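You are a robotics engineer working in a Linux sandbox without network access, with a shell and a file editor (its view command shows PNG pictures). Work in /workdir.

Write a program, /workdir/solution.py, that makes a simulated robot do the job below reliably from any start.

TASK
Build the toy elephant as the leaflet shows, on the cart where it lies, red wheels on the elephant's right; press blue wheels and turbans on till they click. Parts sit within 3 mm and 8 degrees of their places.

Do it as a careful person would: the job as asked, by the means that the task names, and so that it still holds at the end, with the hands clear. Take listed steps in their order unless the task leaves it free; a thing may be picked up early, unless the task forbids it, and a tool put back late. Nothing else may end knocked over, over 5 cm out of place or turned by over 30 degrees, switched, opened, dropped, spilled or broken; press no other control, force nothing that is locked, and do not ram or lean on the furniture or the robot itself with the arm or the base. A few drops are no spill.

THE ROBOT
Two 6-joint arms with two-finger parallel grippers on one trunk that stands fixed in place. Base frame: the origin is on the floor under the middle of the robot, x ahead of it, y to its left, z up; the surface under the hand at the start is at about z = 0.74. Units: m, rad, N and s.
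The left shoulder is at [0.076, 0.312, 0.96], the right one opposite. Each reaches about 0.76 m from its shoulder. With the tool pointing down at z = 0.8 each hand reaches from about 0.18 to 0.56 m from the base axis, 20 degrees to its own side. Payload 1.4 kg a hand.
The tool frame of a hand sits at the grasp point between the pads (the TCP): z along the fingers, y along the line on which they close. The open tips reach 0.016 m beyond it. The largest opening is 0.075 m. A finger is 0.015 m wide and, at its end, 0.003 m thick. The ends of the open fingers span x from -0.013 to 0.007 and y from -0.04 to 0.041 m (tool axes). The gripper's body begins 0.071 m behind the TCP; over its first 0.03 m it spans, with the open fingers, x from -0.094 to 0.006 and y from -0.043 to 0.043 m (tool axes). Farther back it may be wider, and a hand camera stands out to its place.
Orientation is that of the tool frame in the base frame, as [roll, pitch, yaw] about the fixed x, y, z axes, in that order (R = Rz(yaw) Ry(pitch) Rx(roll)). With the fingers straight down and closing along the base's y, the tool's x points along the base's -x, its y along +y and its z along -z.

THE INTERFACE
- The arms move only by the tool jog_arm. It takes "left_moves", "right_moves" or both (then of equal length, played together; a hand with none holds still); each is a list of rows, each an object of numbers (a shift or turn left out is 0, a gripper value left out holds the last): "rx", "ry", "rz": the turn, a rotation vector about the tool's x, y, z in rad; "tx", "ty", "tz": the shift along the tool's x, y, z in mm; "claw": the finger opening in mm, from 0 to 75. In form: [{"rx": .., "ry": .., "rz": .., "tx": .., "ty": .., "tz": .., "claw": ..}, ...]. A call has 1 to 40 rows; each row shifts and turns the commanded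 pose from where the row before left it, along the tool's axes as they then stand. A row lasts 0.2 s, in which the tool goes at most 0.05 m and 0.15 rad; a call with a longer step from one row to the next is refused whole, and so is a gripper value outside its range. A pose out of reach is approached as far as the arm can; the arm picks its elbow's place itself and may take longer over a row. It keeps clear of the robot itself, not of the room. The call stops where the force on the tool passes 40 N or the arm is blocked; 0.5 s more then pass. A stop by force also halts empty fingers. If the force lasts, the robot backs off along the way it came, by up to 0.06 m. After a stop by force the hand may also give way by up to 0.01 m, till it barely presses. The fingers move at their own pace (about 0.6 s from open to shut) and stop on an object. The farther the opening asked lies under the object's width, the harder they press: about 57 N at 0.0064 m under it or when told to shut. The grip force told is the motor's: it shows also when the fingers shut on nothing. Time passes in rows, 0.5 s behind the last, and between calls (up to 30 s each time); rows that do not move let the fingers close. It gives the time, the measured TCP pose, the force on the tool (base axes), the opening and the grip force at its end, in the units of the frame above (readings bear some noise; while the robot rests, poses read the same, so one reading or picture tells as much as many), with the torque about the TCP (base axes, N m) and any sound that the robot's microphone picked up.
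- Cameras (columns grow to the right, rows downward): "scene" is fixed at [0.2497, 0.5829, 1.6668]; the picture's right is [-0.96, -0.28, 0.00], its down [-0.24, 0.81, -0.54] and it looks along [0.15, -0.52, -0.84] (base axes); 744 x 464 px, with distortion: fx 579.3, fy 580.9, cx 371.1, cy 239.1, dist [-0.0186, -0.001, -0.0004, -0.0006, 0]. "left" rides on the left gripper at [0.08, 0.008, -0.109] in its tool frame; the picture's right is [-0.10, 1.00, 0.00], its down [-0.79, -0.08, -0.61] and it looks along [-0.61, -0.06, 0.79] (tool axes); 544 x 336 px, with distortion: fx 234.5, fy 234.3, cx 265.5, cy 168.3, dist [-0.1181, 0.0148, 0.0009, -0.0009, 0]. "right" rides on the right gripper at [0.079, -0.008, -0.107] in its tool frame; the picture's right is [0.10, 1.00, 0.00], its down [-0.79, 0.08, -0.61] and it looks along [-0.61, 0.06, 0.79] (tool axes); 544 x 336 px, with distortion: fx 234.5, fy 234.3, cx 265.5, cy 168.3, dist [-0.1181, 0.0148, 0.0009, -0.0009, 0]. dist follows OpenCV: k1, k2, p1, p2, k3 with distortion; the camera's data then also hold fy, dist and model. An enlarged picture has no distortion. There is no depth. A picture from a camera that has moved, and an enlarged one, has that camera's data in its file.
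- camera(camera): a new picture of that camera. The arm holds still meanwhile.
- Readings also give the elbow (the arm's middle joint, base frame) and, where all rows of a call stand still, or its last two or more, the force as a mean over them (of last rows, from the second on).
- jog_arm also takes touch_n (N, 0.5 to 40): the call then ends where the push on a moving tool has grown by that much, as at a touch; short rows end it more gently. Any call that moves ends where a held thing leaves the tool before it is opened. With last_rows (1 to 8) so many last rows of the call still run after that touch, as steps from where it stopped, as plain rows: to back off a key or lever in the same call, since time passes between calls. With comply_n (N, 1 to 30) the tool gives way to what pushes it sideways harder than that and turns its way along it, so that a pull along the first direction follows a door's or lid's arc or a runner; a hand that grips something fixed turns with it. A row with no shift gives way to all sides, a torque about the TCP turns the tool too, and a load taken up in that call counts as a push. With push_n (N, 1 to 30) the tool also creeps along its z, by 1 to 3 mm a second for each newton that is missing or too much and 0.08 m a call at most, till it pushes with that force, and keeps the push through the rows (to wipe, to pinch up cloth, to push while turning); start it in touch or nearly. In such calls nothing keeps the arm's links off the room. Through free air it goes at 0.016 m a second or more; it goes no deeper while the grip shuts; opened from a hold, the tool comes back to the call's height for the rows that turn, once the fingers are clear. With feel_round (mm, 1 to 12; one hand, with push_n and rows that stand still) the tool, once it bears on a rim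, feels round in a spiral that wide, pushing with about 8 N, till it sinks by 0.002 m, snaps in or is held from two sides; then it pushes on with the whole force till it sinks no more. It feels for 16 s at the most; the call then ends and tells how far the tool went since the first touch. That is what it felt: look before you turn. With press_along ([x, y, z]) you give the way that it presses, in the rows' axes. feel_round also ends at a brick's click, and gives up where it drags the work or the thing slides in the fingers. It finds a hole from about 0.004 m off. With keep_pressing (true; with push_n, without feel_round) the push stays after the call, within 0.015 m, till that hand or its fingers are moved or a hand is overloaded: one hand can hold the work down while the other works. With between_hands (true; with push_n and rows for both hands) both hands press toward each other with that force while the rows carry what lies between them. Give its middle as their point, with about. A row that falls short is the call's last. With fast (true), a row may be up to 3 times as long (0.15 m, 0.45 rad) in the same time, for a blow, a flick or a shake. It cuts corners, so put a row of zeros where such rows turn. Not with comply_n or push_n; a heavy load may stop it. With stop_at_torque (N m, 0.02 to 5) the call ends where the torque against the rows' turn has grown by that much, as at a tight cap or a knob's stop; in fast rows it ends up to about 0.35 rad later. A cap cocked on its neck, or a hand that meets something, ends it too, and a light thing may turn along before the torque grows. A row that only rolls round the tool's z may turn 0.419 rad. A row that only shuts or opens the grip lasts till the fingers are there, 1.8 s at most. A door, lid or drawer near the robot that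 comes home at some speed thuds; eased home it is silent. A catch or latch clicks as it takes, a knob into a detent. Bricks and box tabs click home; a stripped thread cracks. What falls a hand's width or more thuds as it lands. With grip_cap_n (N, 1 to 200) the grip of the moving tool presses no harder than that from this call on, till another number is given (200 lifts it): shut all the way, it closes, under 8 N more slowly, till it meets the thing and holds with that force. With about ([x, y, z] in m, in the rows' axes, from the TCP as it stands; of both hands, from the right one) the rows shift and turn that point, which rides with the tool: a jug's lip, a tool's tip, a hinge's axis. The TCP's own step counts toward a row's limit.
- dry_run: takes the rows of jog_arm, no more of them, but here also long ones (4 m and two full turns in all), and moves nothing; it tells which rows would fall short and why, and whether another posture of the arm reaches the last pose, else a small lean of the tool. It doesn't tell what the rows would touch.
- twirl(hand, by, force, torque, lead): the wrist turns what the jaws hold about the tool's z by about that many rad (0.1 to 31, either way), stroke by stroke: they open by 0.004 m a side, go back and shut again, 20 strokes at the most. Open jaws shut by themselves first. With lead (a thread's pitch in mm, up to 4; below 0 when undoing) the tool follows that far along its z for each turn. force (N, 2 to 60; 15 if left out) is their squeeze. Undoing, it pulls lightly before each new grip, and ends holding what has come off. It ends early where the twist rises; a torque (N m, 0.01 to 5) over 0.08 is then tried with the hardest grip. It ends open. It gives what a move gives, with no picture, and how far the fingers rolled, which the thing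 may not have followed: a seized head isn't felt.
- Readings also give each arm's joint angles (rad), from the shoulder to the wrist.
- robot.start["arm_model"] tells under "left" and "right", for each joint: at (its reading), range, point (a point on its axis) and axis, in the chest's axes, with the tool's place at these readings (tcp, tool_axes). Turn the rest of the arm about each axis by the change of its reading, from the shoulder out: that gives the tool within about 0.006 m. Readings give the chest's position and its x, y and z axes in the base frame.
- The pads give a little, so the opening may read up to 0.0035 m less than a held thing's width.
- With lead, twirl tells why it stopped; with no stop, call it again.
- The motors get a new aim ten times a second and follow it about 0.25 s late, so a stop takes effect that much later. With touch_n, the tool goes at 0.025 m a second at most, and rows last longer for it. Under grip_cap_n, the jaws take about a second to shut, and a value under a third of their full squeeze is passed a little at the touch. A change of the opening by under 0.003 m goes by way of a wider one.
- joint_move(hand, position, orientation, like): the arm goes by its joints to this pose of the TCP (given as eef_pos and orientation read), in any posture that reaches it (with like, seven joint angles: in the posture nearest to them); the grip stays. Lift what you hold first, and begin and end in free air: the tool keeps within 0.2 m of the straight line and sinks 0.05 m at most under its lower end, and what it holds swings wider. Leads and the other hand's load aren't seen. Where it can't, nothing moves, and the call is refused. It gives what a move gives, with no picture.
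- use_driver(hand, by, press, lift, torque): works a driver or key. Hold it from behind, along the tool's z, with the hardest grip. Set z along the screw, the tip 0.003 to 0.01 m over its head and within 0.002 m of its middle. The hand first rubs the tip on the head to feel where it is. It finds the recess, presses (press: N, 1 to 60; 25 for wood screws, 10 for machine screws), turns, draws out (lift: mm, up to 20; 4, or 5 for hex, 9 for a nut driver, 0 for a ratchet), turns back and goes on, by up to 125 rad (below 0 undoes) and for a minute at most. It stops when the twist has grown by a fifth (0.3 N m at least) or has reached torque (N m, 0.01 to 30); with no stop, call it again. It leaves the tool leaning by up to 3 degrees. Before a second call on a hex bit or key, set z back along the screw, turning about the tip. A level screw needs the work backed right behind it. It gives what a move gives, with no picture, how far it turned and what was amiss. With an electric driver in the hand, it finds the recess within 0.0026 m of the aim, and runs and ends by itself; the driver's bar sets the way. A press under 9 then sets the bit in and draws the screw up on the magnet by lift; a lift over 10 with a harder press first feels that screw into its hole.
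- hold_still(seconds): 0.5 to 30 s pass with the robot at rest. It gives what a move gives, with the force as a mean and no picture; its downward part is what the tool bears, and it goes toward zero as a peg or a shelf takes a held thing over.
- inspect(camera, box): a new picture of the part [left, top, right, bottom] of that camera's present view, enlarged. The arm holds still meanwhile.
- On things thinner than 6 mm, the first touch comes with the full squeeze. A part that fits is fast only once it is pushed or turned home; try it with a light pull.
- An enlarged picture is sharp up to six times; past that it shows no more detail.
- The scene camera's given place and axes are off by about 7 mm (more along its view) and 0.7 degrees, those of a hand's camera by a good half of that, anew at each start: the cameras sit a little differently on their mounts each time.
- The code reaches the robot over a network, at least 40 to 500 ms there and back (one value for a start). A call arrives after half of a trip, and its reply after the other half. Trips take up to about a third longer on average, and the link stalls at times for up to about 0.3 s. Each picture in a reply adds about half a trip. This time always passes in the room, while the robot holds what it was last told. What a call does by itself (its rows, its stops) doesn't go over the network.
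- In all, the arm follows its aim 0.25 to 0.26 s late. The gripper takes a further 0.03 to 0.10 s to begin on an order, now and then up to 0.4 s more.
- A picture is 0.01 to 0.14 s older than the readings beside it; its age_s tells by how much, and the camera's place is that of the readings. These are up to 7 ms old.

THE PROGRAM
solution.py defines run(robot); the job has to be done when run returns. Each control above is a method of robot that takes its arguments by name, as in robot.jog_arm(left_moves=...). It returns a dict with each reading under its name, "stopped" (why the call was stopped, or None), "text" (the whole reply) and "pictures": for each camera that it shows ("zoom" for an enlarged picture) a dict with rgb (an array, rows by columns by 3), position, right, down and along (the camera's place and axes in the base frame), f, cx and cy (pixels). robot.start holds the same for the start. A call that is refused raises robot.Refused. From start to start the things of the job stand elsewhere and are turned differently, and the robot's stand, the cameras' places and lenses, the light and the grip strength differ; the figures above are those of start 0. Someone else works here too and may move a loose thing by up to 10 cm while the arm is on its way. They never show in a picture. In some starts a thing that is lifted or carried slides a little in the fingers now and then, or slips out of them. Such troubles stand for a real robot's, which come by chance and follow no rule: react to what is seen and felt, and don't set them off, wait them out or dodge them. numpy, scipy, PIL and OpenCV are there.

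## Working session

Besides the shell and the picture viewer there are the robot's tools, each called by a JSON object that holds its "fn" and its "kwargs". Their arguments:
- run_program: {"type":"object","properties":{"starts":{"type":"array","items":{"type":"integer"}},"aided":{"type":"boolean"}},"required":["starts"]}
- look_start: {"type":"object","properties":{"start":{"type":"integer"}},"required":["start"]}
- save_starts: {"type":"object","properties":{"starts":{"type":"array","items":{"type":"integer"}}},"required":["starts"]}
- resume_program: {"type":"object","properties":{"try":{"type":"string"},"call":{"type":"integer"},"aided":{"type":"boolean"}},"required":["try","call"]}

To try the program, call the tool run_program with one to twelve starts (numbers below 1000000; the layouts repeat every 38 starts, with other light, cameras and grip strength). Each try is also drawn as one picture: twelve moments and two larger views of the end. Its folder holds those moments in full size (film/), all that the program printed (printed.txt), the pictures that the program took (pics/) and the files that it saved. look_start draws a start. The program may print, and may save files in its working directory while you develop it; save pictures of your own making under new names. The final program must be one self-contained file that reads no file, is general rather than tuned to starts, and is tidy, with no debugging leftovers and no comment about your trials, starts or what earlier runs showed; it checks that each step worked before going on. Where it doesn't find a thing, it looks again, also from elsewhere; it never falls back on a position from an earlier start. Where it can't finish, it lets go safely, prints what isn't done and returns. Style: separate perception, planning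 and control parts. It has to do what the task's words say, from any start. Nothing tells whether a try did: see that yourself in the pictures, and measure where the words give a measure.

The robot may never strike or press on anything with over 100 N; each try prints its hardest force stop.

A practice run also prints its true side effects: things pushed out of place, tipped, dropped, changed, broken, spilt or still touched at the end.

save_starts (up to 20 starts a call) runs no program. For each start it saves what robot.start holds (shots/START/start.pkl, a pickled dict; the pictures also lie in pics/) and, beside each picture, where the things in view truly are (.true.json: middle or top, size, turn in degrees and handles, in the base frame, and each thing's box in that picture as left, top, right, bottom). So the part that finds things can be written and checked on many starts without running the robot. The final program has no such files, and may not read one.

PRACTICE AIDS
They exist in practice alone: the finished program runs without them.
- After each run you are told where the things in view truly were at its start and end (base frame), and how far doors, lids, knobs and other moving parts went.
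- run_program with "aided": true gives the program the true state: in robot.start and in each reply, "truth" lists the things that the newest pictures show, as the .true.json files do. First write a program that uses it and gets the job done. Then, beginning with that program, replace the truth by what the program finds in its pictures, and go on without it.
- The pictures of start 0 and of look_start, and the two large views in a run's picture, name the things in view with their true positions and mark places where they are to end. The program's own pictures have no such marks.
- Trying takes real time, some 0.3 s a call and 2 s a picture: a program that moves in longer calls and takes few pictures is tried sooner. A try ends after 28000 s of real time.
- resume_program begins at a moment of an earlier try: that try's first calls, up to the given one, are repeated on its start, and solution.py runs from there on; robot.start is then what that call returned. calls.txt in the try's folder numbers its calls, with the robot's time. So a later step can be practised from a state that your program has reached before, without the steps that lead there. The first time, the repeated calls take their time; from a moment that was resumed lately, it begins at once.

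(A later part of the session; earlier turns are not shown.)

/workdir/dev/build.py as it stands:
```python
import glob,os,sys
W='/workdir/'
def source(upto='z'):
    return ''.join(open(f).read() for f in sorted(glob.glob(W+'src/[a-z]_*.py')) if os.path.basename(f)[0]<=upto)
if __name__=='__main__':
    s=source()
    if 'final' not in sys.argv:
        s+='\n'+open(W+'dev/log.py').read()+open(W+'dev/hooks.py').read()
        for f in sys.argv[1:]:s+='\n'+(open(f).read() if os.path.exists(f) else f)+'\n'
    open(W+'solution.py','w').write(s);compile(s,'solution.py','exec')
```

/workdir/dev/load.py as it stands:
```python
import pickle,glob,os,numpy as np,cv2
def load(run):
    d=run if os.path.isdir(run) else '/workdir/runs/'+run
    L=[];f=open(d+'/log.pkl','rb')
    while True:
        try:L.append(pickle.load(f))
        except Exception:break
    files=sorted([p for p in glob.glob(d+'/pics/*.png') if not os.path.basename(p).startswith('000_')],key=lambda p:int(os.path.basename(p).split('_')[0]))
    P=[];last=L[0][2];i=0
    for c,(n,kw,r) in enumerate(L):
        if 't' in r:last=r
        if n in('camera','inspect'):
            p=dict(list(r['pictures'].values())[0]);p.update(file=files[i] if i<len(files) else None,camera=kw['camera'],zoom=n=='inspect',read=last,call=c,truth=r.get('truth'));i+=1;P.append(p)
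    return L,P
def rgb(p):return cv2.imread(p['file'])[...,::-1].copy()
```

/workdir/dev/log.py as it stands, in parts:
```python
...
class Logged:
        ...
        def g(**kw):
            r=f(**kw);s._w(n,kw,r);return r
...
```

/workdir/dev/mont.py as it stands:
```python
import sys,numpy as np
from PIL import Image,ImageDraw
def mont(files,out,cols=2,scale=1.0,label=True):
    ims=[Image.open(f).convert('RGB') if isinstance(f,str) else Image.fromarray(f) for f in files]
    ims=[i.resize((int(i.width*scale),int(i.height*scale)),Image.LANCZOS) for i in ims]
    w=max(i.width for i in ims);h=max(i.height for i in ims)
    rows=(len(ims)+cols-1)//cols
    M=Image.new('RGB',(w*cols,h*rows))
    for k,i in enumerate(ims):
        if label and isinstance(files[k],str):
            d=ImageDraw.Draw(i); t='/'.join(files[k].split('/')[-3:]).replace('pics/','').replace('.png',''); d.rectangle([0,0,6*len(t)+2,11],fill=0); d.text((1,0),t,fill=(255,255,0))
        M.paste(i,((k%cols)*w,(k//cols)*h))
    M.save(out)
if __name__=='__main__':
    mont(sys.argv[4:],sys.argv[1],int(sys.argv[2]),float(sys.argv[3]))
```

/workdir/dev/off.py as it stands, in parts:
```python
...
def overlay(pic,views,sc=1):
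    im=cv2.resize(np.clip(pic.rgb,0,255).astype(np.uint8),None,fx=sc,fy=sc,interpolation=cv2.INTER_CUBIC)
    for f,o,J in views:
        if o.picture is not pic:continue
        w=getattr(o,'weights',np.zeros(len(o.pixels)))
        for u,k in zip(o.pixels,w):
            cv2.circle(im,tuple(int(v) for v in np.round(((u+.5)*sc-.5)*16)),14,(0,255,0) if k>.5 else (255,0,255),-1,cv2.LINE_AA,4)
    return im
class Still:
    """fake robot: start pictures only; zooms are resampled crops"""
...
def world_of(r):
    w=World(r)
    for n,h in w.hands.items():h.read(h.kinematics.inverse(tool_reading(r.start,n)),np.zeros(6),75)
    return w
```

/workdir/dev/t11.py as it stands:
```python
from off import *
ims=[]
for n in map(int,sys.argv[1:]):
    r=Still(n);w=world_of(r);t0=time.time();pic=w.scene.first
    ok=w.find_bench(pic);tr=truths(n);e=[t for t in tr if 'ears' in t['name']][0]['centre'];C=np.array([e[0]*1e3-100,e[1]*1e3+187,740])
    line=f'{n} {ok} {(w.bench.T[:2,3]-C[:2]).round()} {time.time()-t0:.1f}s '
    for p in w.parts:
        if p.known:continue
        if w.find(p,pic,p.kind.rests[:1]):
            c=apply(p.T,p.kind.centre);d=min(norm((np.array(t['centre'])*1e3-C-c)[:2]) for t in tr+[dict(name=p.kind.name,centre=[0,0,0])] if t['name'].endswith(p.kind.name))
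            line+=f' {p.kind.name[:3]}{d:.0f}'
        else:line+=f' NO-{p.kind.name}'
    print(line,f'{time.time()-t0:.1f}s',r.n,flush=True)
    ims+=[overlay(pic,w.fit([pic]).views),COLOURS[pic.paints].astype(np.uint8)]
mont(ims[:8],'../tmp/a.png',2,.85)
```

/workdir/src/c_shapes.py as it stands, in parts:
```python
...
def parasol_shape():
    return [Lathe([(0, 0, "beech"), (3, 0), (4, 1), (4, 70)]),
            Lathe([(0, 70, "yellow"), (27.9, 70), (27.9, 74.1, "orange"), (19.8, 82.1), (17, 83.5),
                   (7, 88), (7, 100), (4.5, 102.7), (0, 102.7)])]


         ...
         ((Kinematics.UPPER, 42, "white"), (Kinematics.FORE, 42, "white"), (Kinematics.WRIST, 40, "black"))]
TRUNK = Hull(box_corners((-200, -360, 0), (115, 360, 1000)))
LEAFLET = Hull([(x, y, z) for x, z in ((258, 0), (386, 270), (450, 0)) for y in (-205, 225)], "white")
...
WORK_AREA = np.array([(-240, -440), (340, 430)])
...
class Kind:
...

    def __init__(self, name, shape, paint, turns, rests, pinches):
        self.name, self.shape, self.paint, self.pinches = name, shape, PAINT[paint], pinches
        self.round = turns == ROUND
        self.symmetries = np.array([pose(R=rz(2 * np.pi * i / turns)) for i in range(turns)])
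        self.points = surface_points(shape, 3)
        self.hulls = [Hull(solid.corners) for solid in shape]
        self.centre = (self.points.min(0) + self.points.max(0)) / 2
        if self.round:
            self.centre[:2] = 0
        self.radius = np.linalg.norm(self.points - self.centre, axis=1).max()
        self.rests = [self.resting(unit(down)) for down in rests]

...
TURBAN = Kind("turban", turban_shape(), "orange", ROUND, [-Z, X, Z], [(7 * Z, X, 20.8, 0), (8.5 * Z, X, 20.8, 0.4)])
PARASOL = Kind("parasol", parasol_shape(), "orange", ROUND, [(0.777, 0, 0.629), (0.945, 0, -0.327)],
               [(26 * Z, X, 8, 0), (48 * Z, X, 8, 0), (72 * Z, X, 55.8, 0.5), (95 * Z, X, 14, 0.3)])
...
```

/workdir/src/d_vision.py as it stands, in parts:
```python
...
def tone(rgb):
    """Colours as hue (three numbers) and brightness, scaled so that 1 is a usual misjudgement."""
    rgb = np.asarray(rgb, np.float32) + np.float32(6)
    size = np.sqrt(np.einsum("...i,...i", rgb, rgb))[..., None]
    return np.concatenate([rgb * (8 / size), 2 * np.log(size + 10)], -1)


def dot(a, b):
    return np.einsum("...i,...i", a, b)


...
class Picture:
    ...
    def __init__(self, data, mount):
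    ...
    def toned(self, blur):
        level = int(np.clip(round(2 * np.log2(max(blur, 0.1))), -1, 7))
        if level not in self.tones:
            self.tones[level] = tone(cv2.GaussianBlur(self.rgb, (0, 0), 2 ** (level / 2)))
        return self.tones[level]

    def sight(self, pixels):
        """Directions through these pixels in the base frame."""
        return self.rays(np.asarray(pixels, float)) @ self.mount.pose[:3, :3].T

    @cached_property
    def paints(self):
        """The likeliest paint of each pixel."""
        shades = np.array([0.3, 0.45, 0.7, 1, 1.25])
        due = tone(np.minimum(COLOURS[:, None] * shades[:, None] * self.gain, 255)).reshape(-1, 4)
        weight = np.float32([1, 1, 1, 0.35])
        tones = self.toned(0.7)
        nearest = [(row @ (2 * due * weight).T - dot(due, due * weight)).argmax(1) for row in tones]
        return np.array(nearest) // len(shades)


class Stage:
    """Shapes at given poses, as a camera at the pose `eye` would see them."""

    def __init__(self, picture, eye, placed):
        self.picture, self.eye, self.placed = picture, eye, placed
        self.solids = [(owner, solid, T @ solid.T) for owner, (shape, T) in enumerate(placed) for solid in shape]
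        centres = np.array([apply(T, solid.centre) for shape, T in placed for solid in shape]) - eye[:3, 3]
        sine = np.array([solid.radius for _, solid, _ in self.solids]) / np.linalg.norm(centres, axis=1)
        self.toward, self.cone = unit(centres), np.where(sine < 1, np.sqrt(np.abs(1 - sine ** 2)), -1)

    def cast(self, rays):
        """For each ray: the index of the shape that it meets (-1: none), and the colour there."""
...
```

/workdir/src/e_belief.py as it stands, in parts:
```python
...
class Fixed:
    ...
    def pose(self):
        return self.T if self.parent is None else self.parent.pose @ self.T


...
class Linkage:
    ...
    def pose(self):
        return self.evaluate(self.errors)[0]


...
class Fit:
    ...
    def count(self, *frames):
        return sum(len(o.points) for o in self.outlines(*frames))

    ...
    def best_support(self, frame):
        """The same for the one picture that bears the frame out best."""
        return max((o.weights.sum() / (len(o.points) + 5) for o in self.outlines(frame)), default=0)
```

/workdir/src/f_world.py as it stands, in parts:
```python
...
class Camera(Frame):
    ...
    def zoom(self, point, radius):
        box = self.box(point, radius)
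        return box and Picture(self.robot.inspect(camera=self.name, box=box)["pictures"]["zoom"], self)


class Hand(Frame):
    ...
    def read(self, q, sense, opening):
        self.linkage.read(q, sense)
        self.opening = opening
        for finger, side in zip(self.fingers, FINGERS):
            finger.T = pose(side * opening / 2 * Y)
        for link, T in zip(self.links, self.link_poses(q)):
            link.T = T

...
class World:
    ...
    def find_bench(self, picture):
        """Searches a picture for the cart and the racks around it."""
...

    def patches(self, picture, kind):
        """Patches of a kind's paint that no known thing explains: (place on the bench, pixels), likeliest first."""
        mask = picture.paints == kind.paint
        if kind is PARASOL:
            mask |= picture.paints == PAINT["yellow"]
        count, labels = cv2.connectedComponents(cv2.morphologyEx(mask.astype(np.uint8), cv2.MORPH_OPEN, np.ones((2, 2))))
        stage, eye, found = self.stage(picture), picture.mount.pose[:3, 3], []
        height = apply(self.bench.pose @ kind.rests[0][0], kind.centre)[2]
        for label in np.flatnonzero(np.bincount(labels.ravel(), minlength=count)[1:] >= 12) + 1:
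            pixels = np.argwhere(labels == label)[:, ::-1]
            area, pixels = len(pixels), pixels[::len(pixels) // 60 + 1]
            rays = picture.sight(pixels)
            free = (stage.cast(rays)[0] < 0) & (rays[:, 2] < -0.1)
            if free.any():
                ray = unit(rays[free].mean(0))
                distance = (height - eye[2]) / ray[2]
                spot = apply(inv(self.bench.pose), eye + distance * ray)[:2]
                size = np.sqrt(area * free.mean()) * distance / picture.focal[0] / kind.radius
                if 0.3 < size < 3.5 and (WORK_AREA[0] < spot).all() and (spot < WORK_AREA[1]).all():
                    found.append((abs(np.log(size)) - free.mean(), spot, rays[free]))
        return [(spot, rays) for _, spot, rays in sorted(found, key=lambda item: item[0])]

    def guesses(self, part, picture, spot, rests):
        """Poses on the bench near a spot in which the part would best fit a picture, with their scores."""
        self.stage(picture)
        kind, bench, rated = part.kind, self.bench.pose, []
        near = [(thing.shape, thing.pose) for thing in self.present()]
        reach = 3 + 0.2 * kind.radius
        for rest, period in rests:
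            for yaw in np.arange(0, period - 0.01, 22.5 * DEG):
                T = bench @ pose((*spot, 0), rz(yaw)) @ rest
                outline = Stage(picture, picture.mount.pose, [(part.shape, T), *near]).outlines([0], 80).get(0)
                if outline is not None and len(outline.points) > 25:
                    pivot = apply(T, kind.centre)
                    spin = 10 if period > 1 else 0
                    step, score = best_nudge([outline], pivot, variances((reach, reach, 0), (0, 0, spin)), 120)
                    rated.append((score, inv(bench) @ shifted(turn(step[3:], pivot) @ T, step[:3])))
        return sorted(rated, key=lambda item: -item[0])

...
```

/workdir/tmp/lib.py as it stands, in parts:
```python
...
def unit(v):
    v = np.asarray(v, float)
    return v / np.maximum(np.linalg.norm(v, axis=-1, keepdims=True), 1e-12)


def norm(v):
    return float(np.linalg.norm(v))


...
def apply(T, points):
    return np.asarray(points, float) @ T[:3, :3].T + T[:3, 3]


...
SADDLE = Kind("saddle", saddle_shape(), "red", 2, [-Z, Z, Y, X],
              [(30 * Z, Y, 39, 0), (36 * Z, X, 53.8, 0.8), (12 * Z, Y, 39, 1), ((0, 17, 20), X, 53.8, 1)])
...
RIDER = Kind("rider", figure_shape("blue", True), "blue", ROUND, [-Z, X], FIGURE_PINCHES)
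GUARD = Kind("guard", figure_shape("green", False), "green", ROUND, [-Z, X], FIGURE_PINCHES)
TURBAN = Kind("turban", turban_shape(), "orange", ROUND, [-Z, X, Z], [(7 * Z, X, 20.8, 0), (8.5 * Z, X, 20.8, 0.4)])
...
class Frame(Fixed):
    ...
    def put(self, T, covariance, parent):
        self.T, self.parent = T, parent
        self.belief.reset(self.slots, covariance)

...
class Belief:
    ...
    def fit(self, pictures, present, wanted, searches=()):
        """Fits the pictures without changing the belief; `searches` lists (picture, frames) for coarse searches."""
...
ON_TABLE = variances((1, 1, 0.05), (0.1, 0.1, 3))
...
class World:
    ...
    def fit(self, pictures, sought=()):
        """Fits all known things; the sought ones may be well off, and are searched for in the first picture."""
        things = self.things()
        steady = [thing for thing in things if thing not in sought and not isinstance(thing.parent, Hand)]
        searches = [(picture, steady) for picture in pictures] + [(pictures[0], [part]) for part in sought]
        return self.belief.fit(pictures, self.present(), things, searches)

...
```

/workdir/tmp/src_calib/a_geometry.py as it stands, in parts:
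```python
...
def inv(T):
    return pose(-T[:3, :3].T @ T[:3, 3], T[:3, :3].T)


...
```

View /workdir/tmp/a.png

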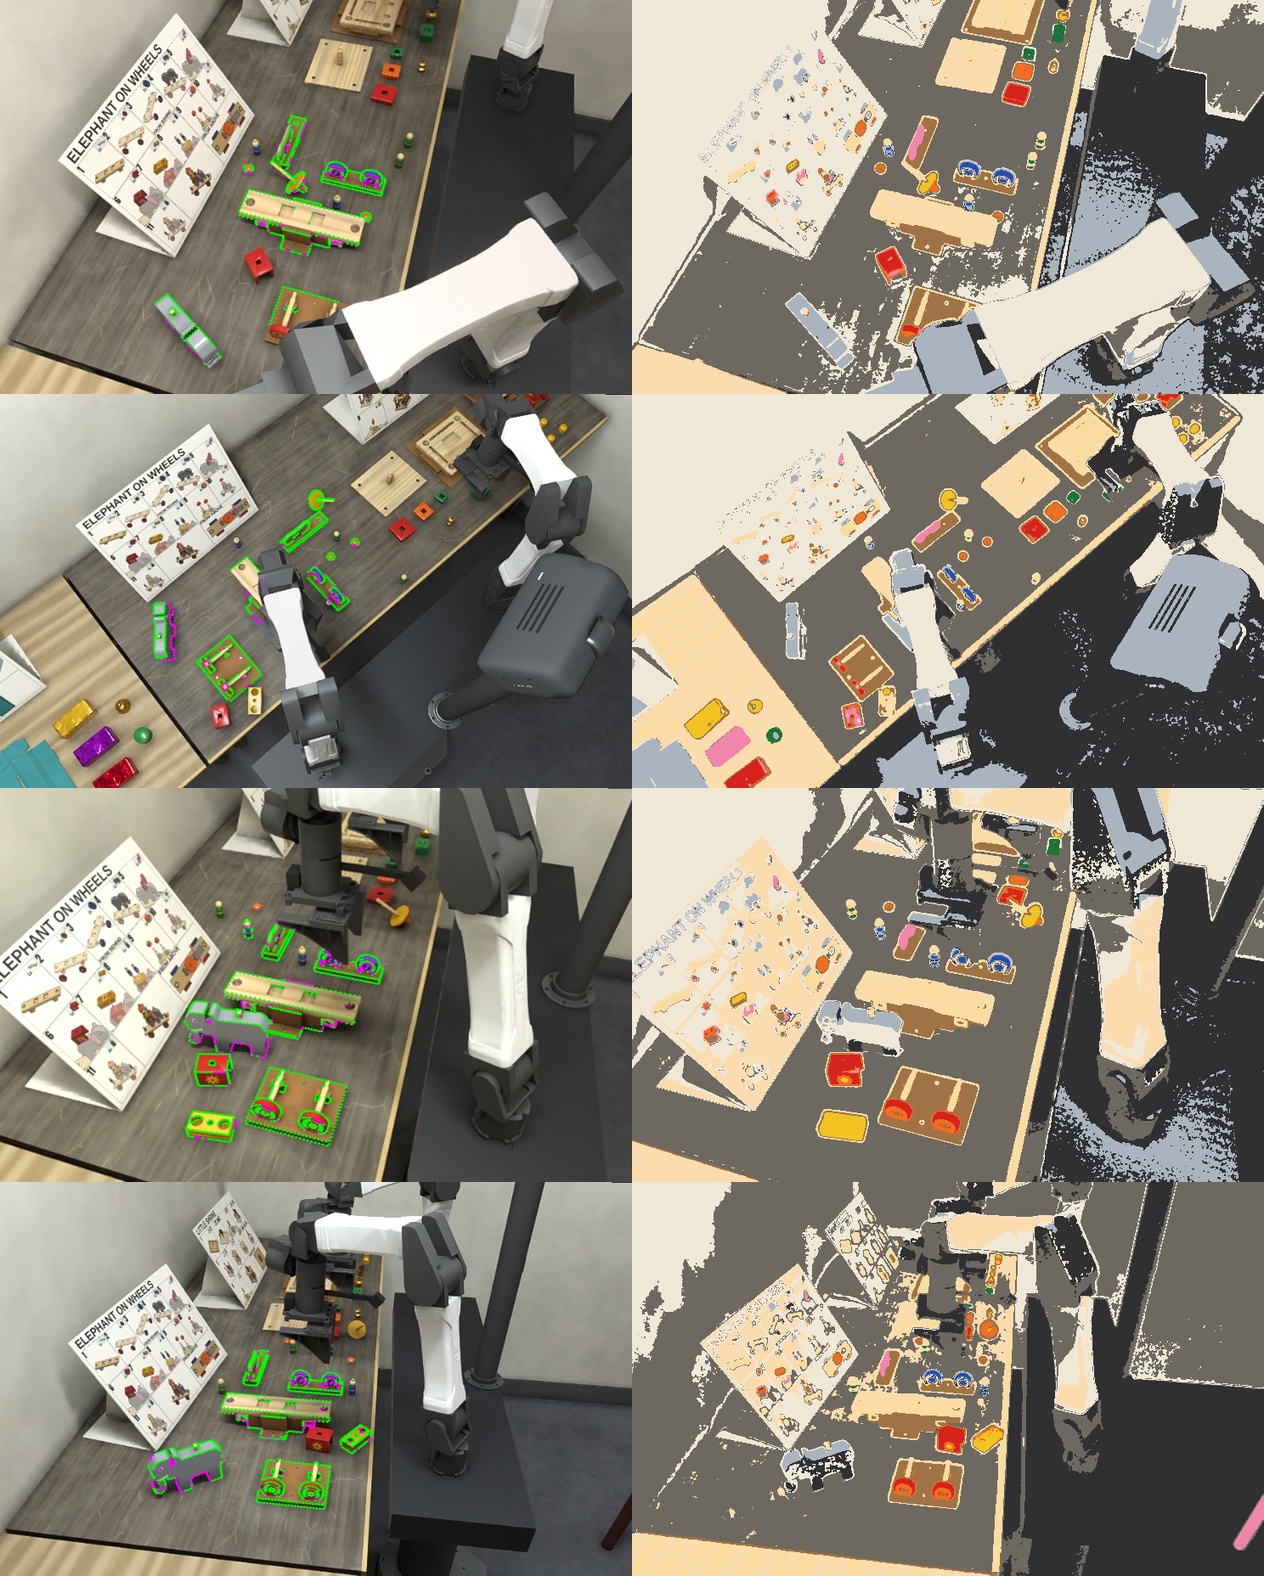

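```bash
cd /workdir && python - <<'EOF'
s=open('src/d_vision.py').read()
a=s.index('    @cached_property\n    def paints');b=s.index('class Stage:')
s=s[:a]+'''    def tinted(self, paint):
        """For each pixel from 0 to 1: how clearly its hue departs from the table's toward this paint's."""
        table, due = tone(COLOURS[[PAINT["table"], paint]] * self.gain)[:, :3]
        hue, way = self.toned(0.7)[..., :3] - table, unit(due - table)
        along = hue @ way
        strong = along > min(0.45 * norm(due - table), 0.5 + 0.2 * norm(due - table))
        return strong * np.clip((along / np.sqrt(dot(hue, hue) + 1e-6) - 0.92) / 0.08, 0, 1)


'''+s[b:]
open('src/d_vision.py','w').write(s)
s=open('src/f_world.py').read()
a=s.index('    def patches(');b=s.index('    def guesses(')
s=s[:a]+'''    def patches(self, picture, kind):
        """Patches of a kind's paint that no known thing explains: (place on the bench, rays), likeliest first."""
        stage, eye = self.stage(picture), picture.mount.pose[:3, 3]
        tint = np.max([picture.tinted(paint) for paint in kind.paints], 0)
        rows, columns = np.nonzero(tint)
        rays = picture.sight(np.c_[columns, rows])
        height = apply(self.bench.pose @ kind.rests[0][0], kind.centre)[2]
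        distances = (height - eye[2]) / np.minimum(rays[:, 2], -0.01)
        spots = apply(inv(self.bench.pose), eye + rays * distances[:, None])[:, :2]
        free = ((WORK_AREA[0] < spots) & (spots < WORK_AREA[1])).all(1)
        free[free] = stage.cast(rays[free])[0] < 0
        mask = np.zeros(tint.shape, np.uint8)
        mask[rows[free], columns[free]] = 1
        mask &= cv2.blur(mask.astype(np.float32), (3, 3)) > 0.5
        labels = (cv2.connectedComponents(cv2.dilate(mask, np.ones((5, 5))))[1] * mask)[rows, columns]
        found = []
        for label in np.flatnonzero(np.bincount(labels, minlength=1)[1:] >= 8) + 1:
            i = np.flatnonzero(labels == label)
            size = norm(distances[i]) / picture.focal[0] / kind.radius
            if 0.2 < size < 3.5:
                merit = 2 * tint[rows[i], columns[i]].mean() - abs(np.log(size))
                found.append((merit, spots[i].mean(0), rays[i[::len(i) // 60 + 1]]))
        return [(spot, rays) for _, spot, rays in sorted(found, key=lambda item: -item[0])]

'''+s[b:]
open('src/f_world.py','w').write(s)
s=open('src/c_shapes.py').read()
s=s.replace("def __init__(self, name, shape, paint, turns, rests, pinches):\n        self.name, self.shape, self.paint, self.pinches = name, shape, PAINT[paint], pinches","def __init__(self, name, shape, paints, turns, rests, pinches):\n        self.name, self.shape, self.pinches = name, shape, pinches\n        self.paints = [PAINT[paint] for paint in paints.split()]")
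s=s.replace('parasol_shape(), "orange"','parasol_shape(), "orange yellow"').replace("(115, 360, 1000)","(110, 360, 900)")
open('src/c_shapes.py','w').write(s)
EOF
cd dev; (python t11.py $(seq 0 9) > /tmp/o1 & python t11.py $(seq 10 19) > /tmp/o2; wait; cat /tmp/o1 /tmp/o2)
```

```text
0 True [-3. -1.] 0.9s  par1 ele2 NO-saddle NO-seat NO-rider NO-rider NO-guard NO-guard tur1 tur0 3.1s 18
10 True [16. -3.] 1.0s  par2 ele1 NO-saddle sea0 NO-rider NO-rider NO-guard NO-guard NO-turban NO-turban 3.7s 20Traceback (most recent call last):
  File "/workdir/dev/t11.py", line 14, in <module>
    ims+=[overlay(pic,w.fit([pic]).views),COLOURS[pic.paints].astype(np.uint8)]
                                                  ^^^^^^^^^^
AttributeError: 'Picture' object has no attribute 'paints'
Traceback (most recent call last):
  File "/workdir/dev/t11.py", line 14, in <module>
    ims+=[overlay(pic,w.fit([pic]).views),COLOURS[pic.paints].astype(np.uint8)]
                                                  ^^^^^^^^^^
AttributeError: 'Picture' object has no attribute 'paints'
```

```bash
cd /workdir/dev; sed -i 's/,COLOURS\[pic.paints\].astype(np.uint8)//' t11.py; cat > t12.py <<'EOF'
from off import *
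ims=[]
for n,k in((0,SADDLE),(0,RIDER),(0,GUARD),(10,SADDLE),(10,TURBAN),(10,GUARD)):
    r=Still(n);w=world_of(r);pic=w.scene.first;w.find_bench(pic);p=[p for p in w.parts if p.kind is k][0]
    P=w.patches(pic,k);print(n,k.name,[s.round() for s,_ in P],pic.gain)
    for spot,rays in P[:1]:
        close=w.scene.zoom(apply(w.bench.pose,(*spot,20)),k.radius+20);g=w.guesses(p,close,spot,k.rests[:1]);print('  ',[round(s,2) for s,_ in g],close.gain)
        if not g:continue
        p.put(g[0][1],4*ON_TABLE,w.bench);p.known=True;f=w.fit([close]);print('  ',f.best_support(p),f.count(p),np.mean(w.stage(pic).cast(rays)[0]>=0));ims.append(overlay(close,f.views,1.5))
mont(ims,'../tmp/a.png',3)
EOF
python t12.py
```

```text
0 saddle [array([ -87., -414.]), array([ 56., 115.]), array([ 250., -205.]), array([ 25., -87.]), array([ 162., -105.]), array([ 233., -147.]), array([-127.,  -56.])] [1.05 1.03 0.98]
   [0.29, 0.24, 0.16, 0.16, 0.15, 0.12, 0.1, 0.1] [0.87 0.84 0.79]
   0.1048396900119406 160 0.6181818181818182
0 rider [array([ 160., -156.]), array([-59., -63.]), array([ 267., -268.])] [1.05 1.03 0.98]
   [0.25] [0.95 0.92 0.87]
   0.40040301593321914 79 0.9818181818181818
0 guard [array([-175., -281.]), array([-165., -217.])] [1.05 1.03 0.98]
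   [0.28] [0.88 0.85 0.81]
   0.34443488853458665 68 0.9615384615384616
10 saddle [array([ -88., -407.]), array([-88., 306.]), array([  38., -145.]), array([-75., -83.])] [1.22 1.2  1.13]
   [0.14, 0.14, 0.13, 0.11, 0.1, 0.09, 0.09, 0.09] [0.73 0.69 0.61]
   0.13808349288034083 132 0.9464285714285714
10 turban [array([-101.,    2.]), array([-71., -96.]), array([  43., -160.]), array([79., 22.]), array([-72.,  23.]), array([ 16., 402.]), array([ 98., 402.]), array([111.,   2.]), array([ 54., 402.]), array([138., 402.]), array([276., 403.]), array([-45., 402.]), array([196., 403.]), array([233., 402.]), array([314., 403.]), array([146., 253.]), array([-13., 402.]), array([ -85., -417.]), array([ 195., -130.]), array([131., 270.])] [1.22 1.2  1.13]
   [0.04] [0.93 0.88 0.8 ]
   0.0031874686883032618 28 0.2222222222222222
10 guard [] [1.22 1.2  1.13]
```

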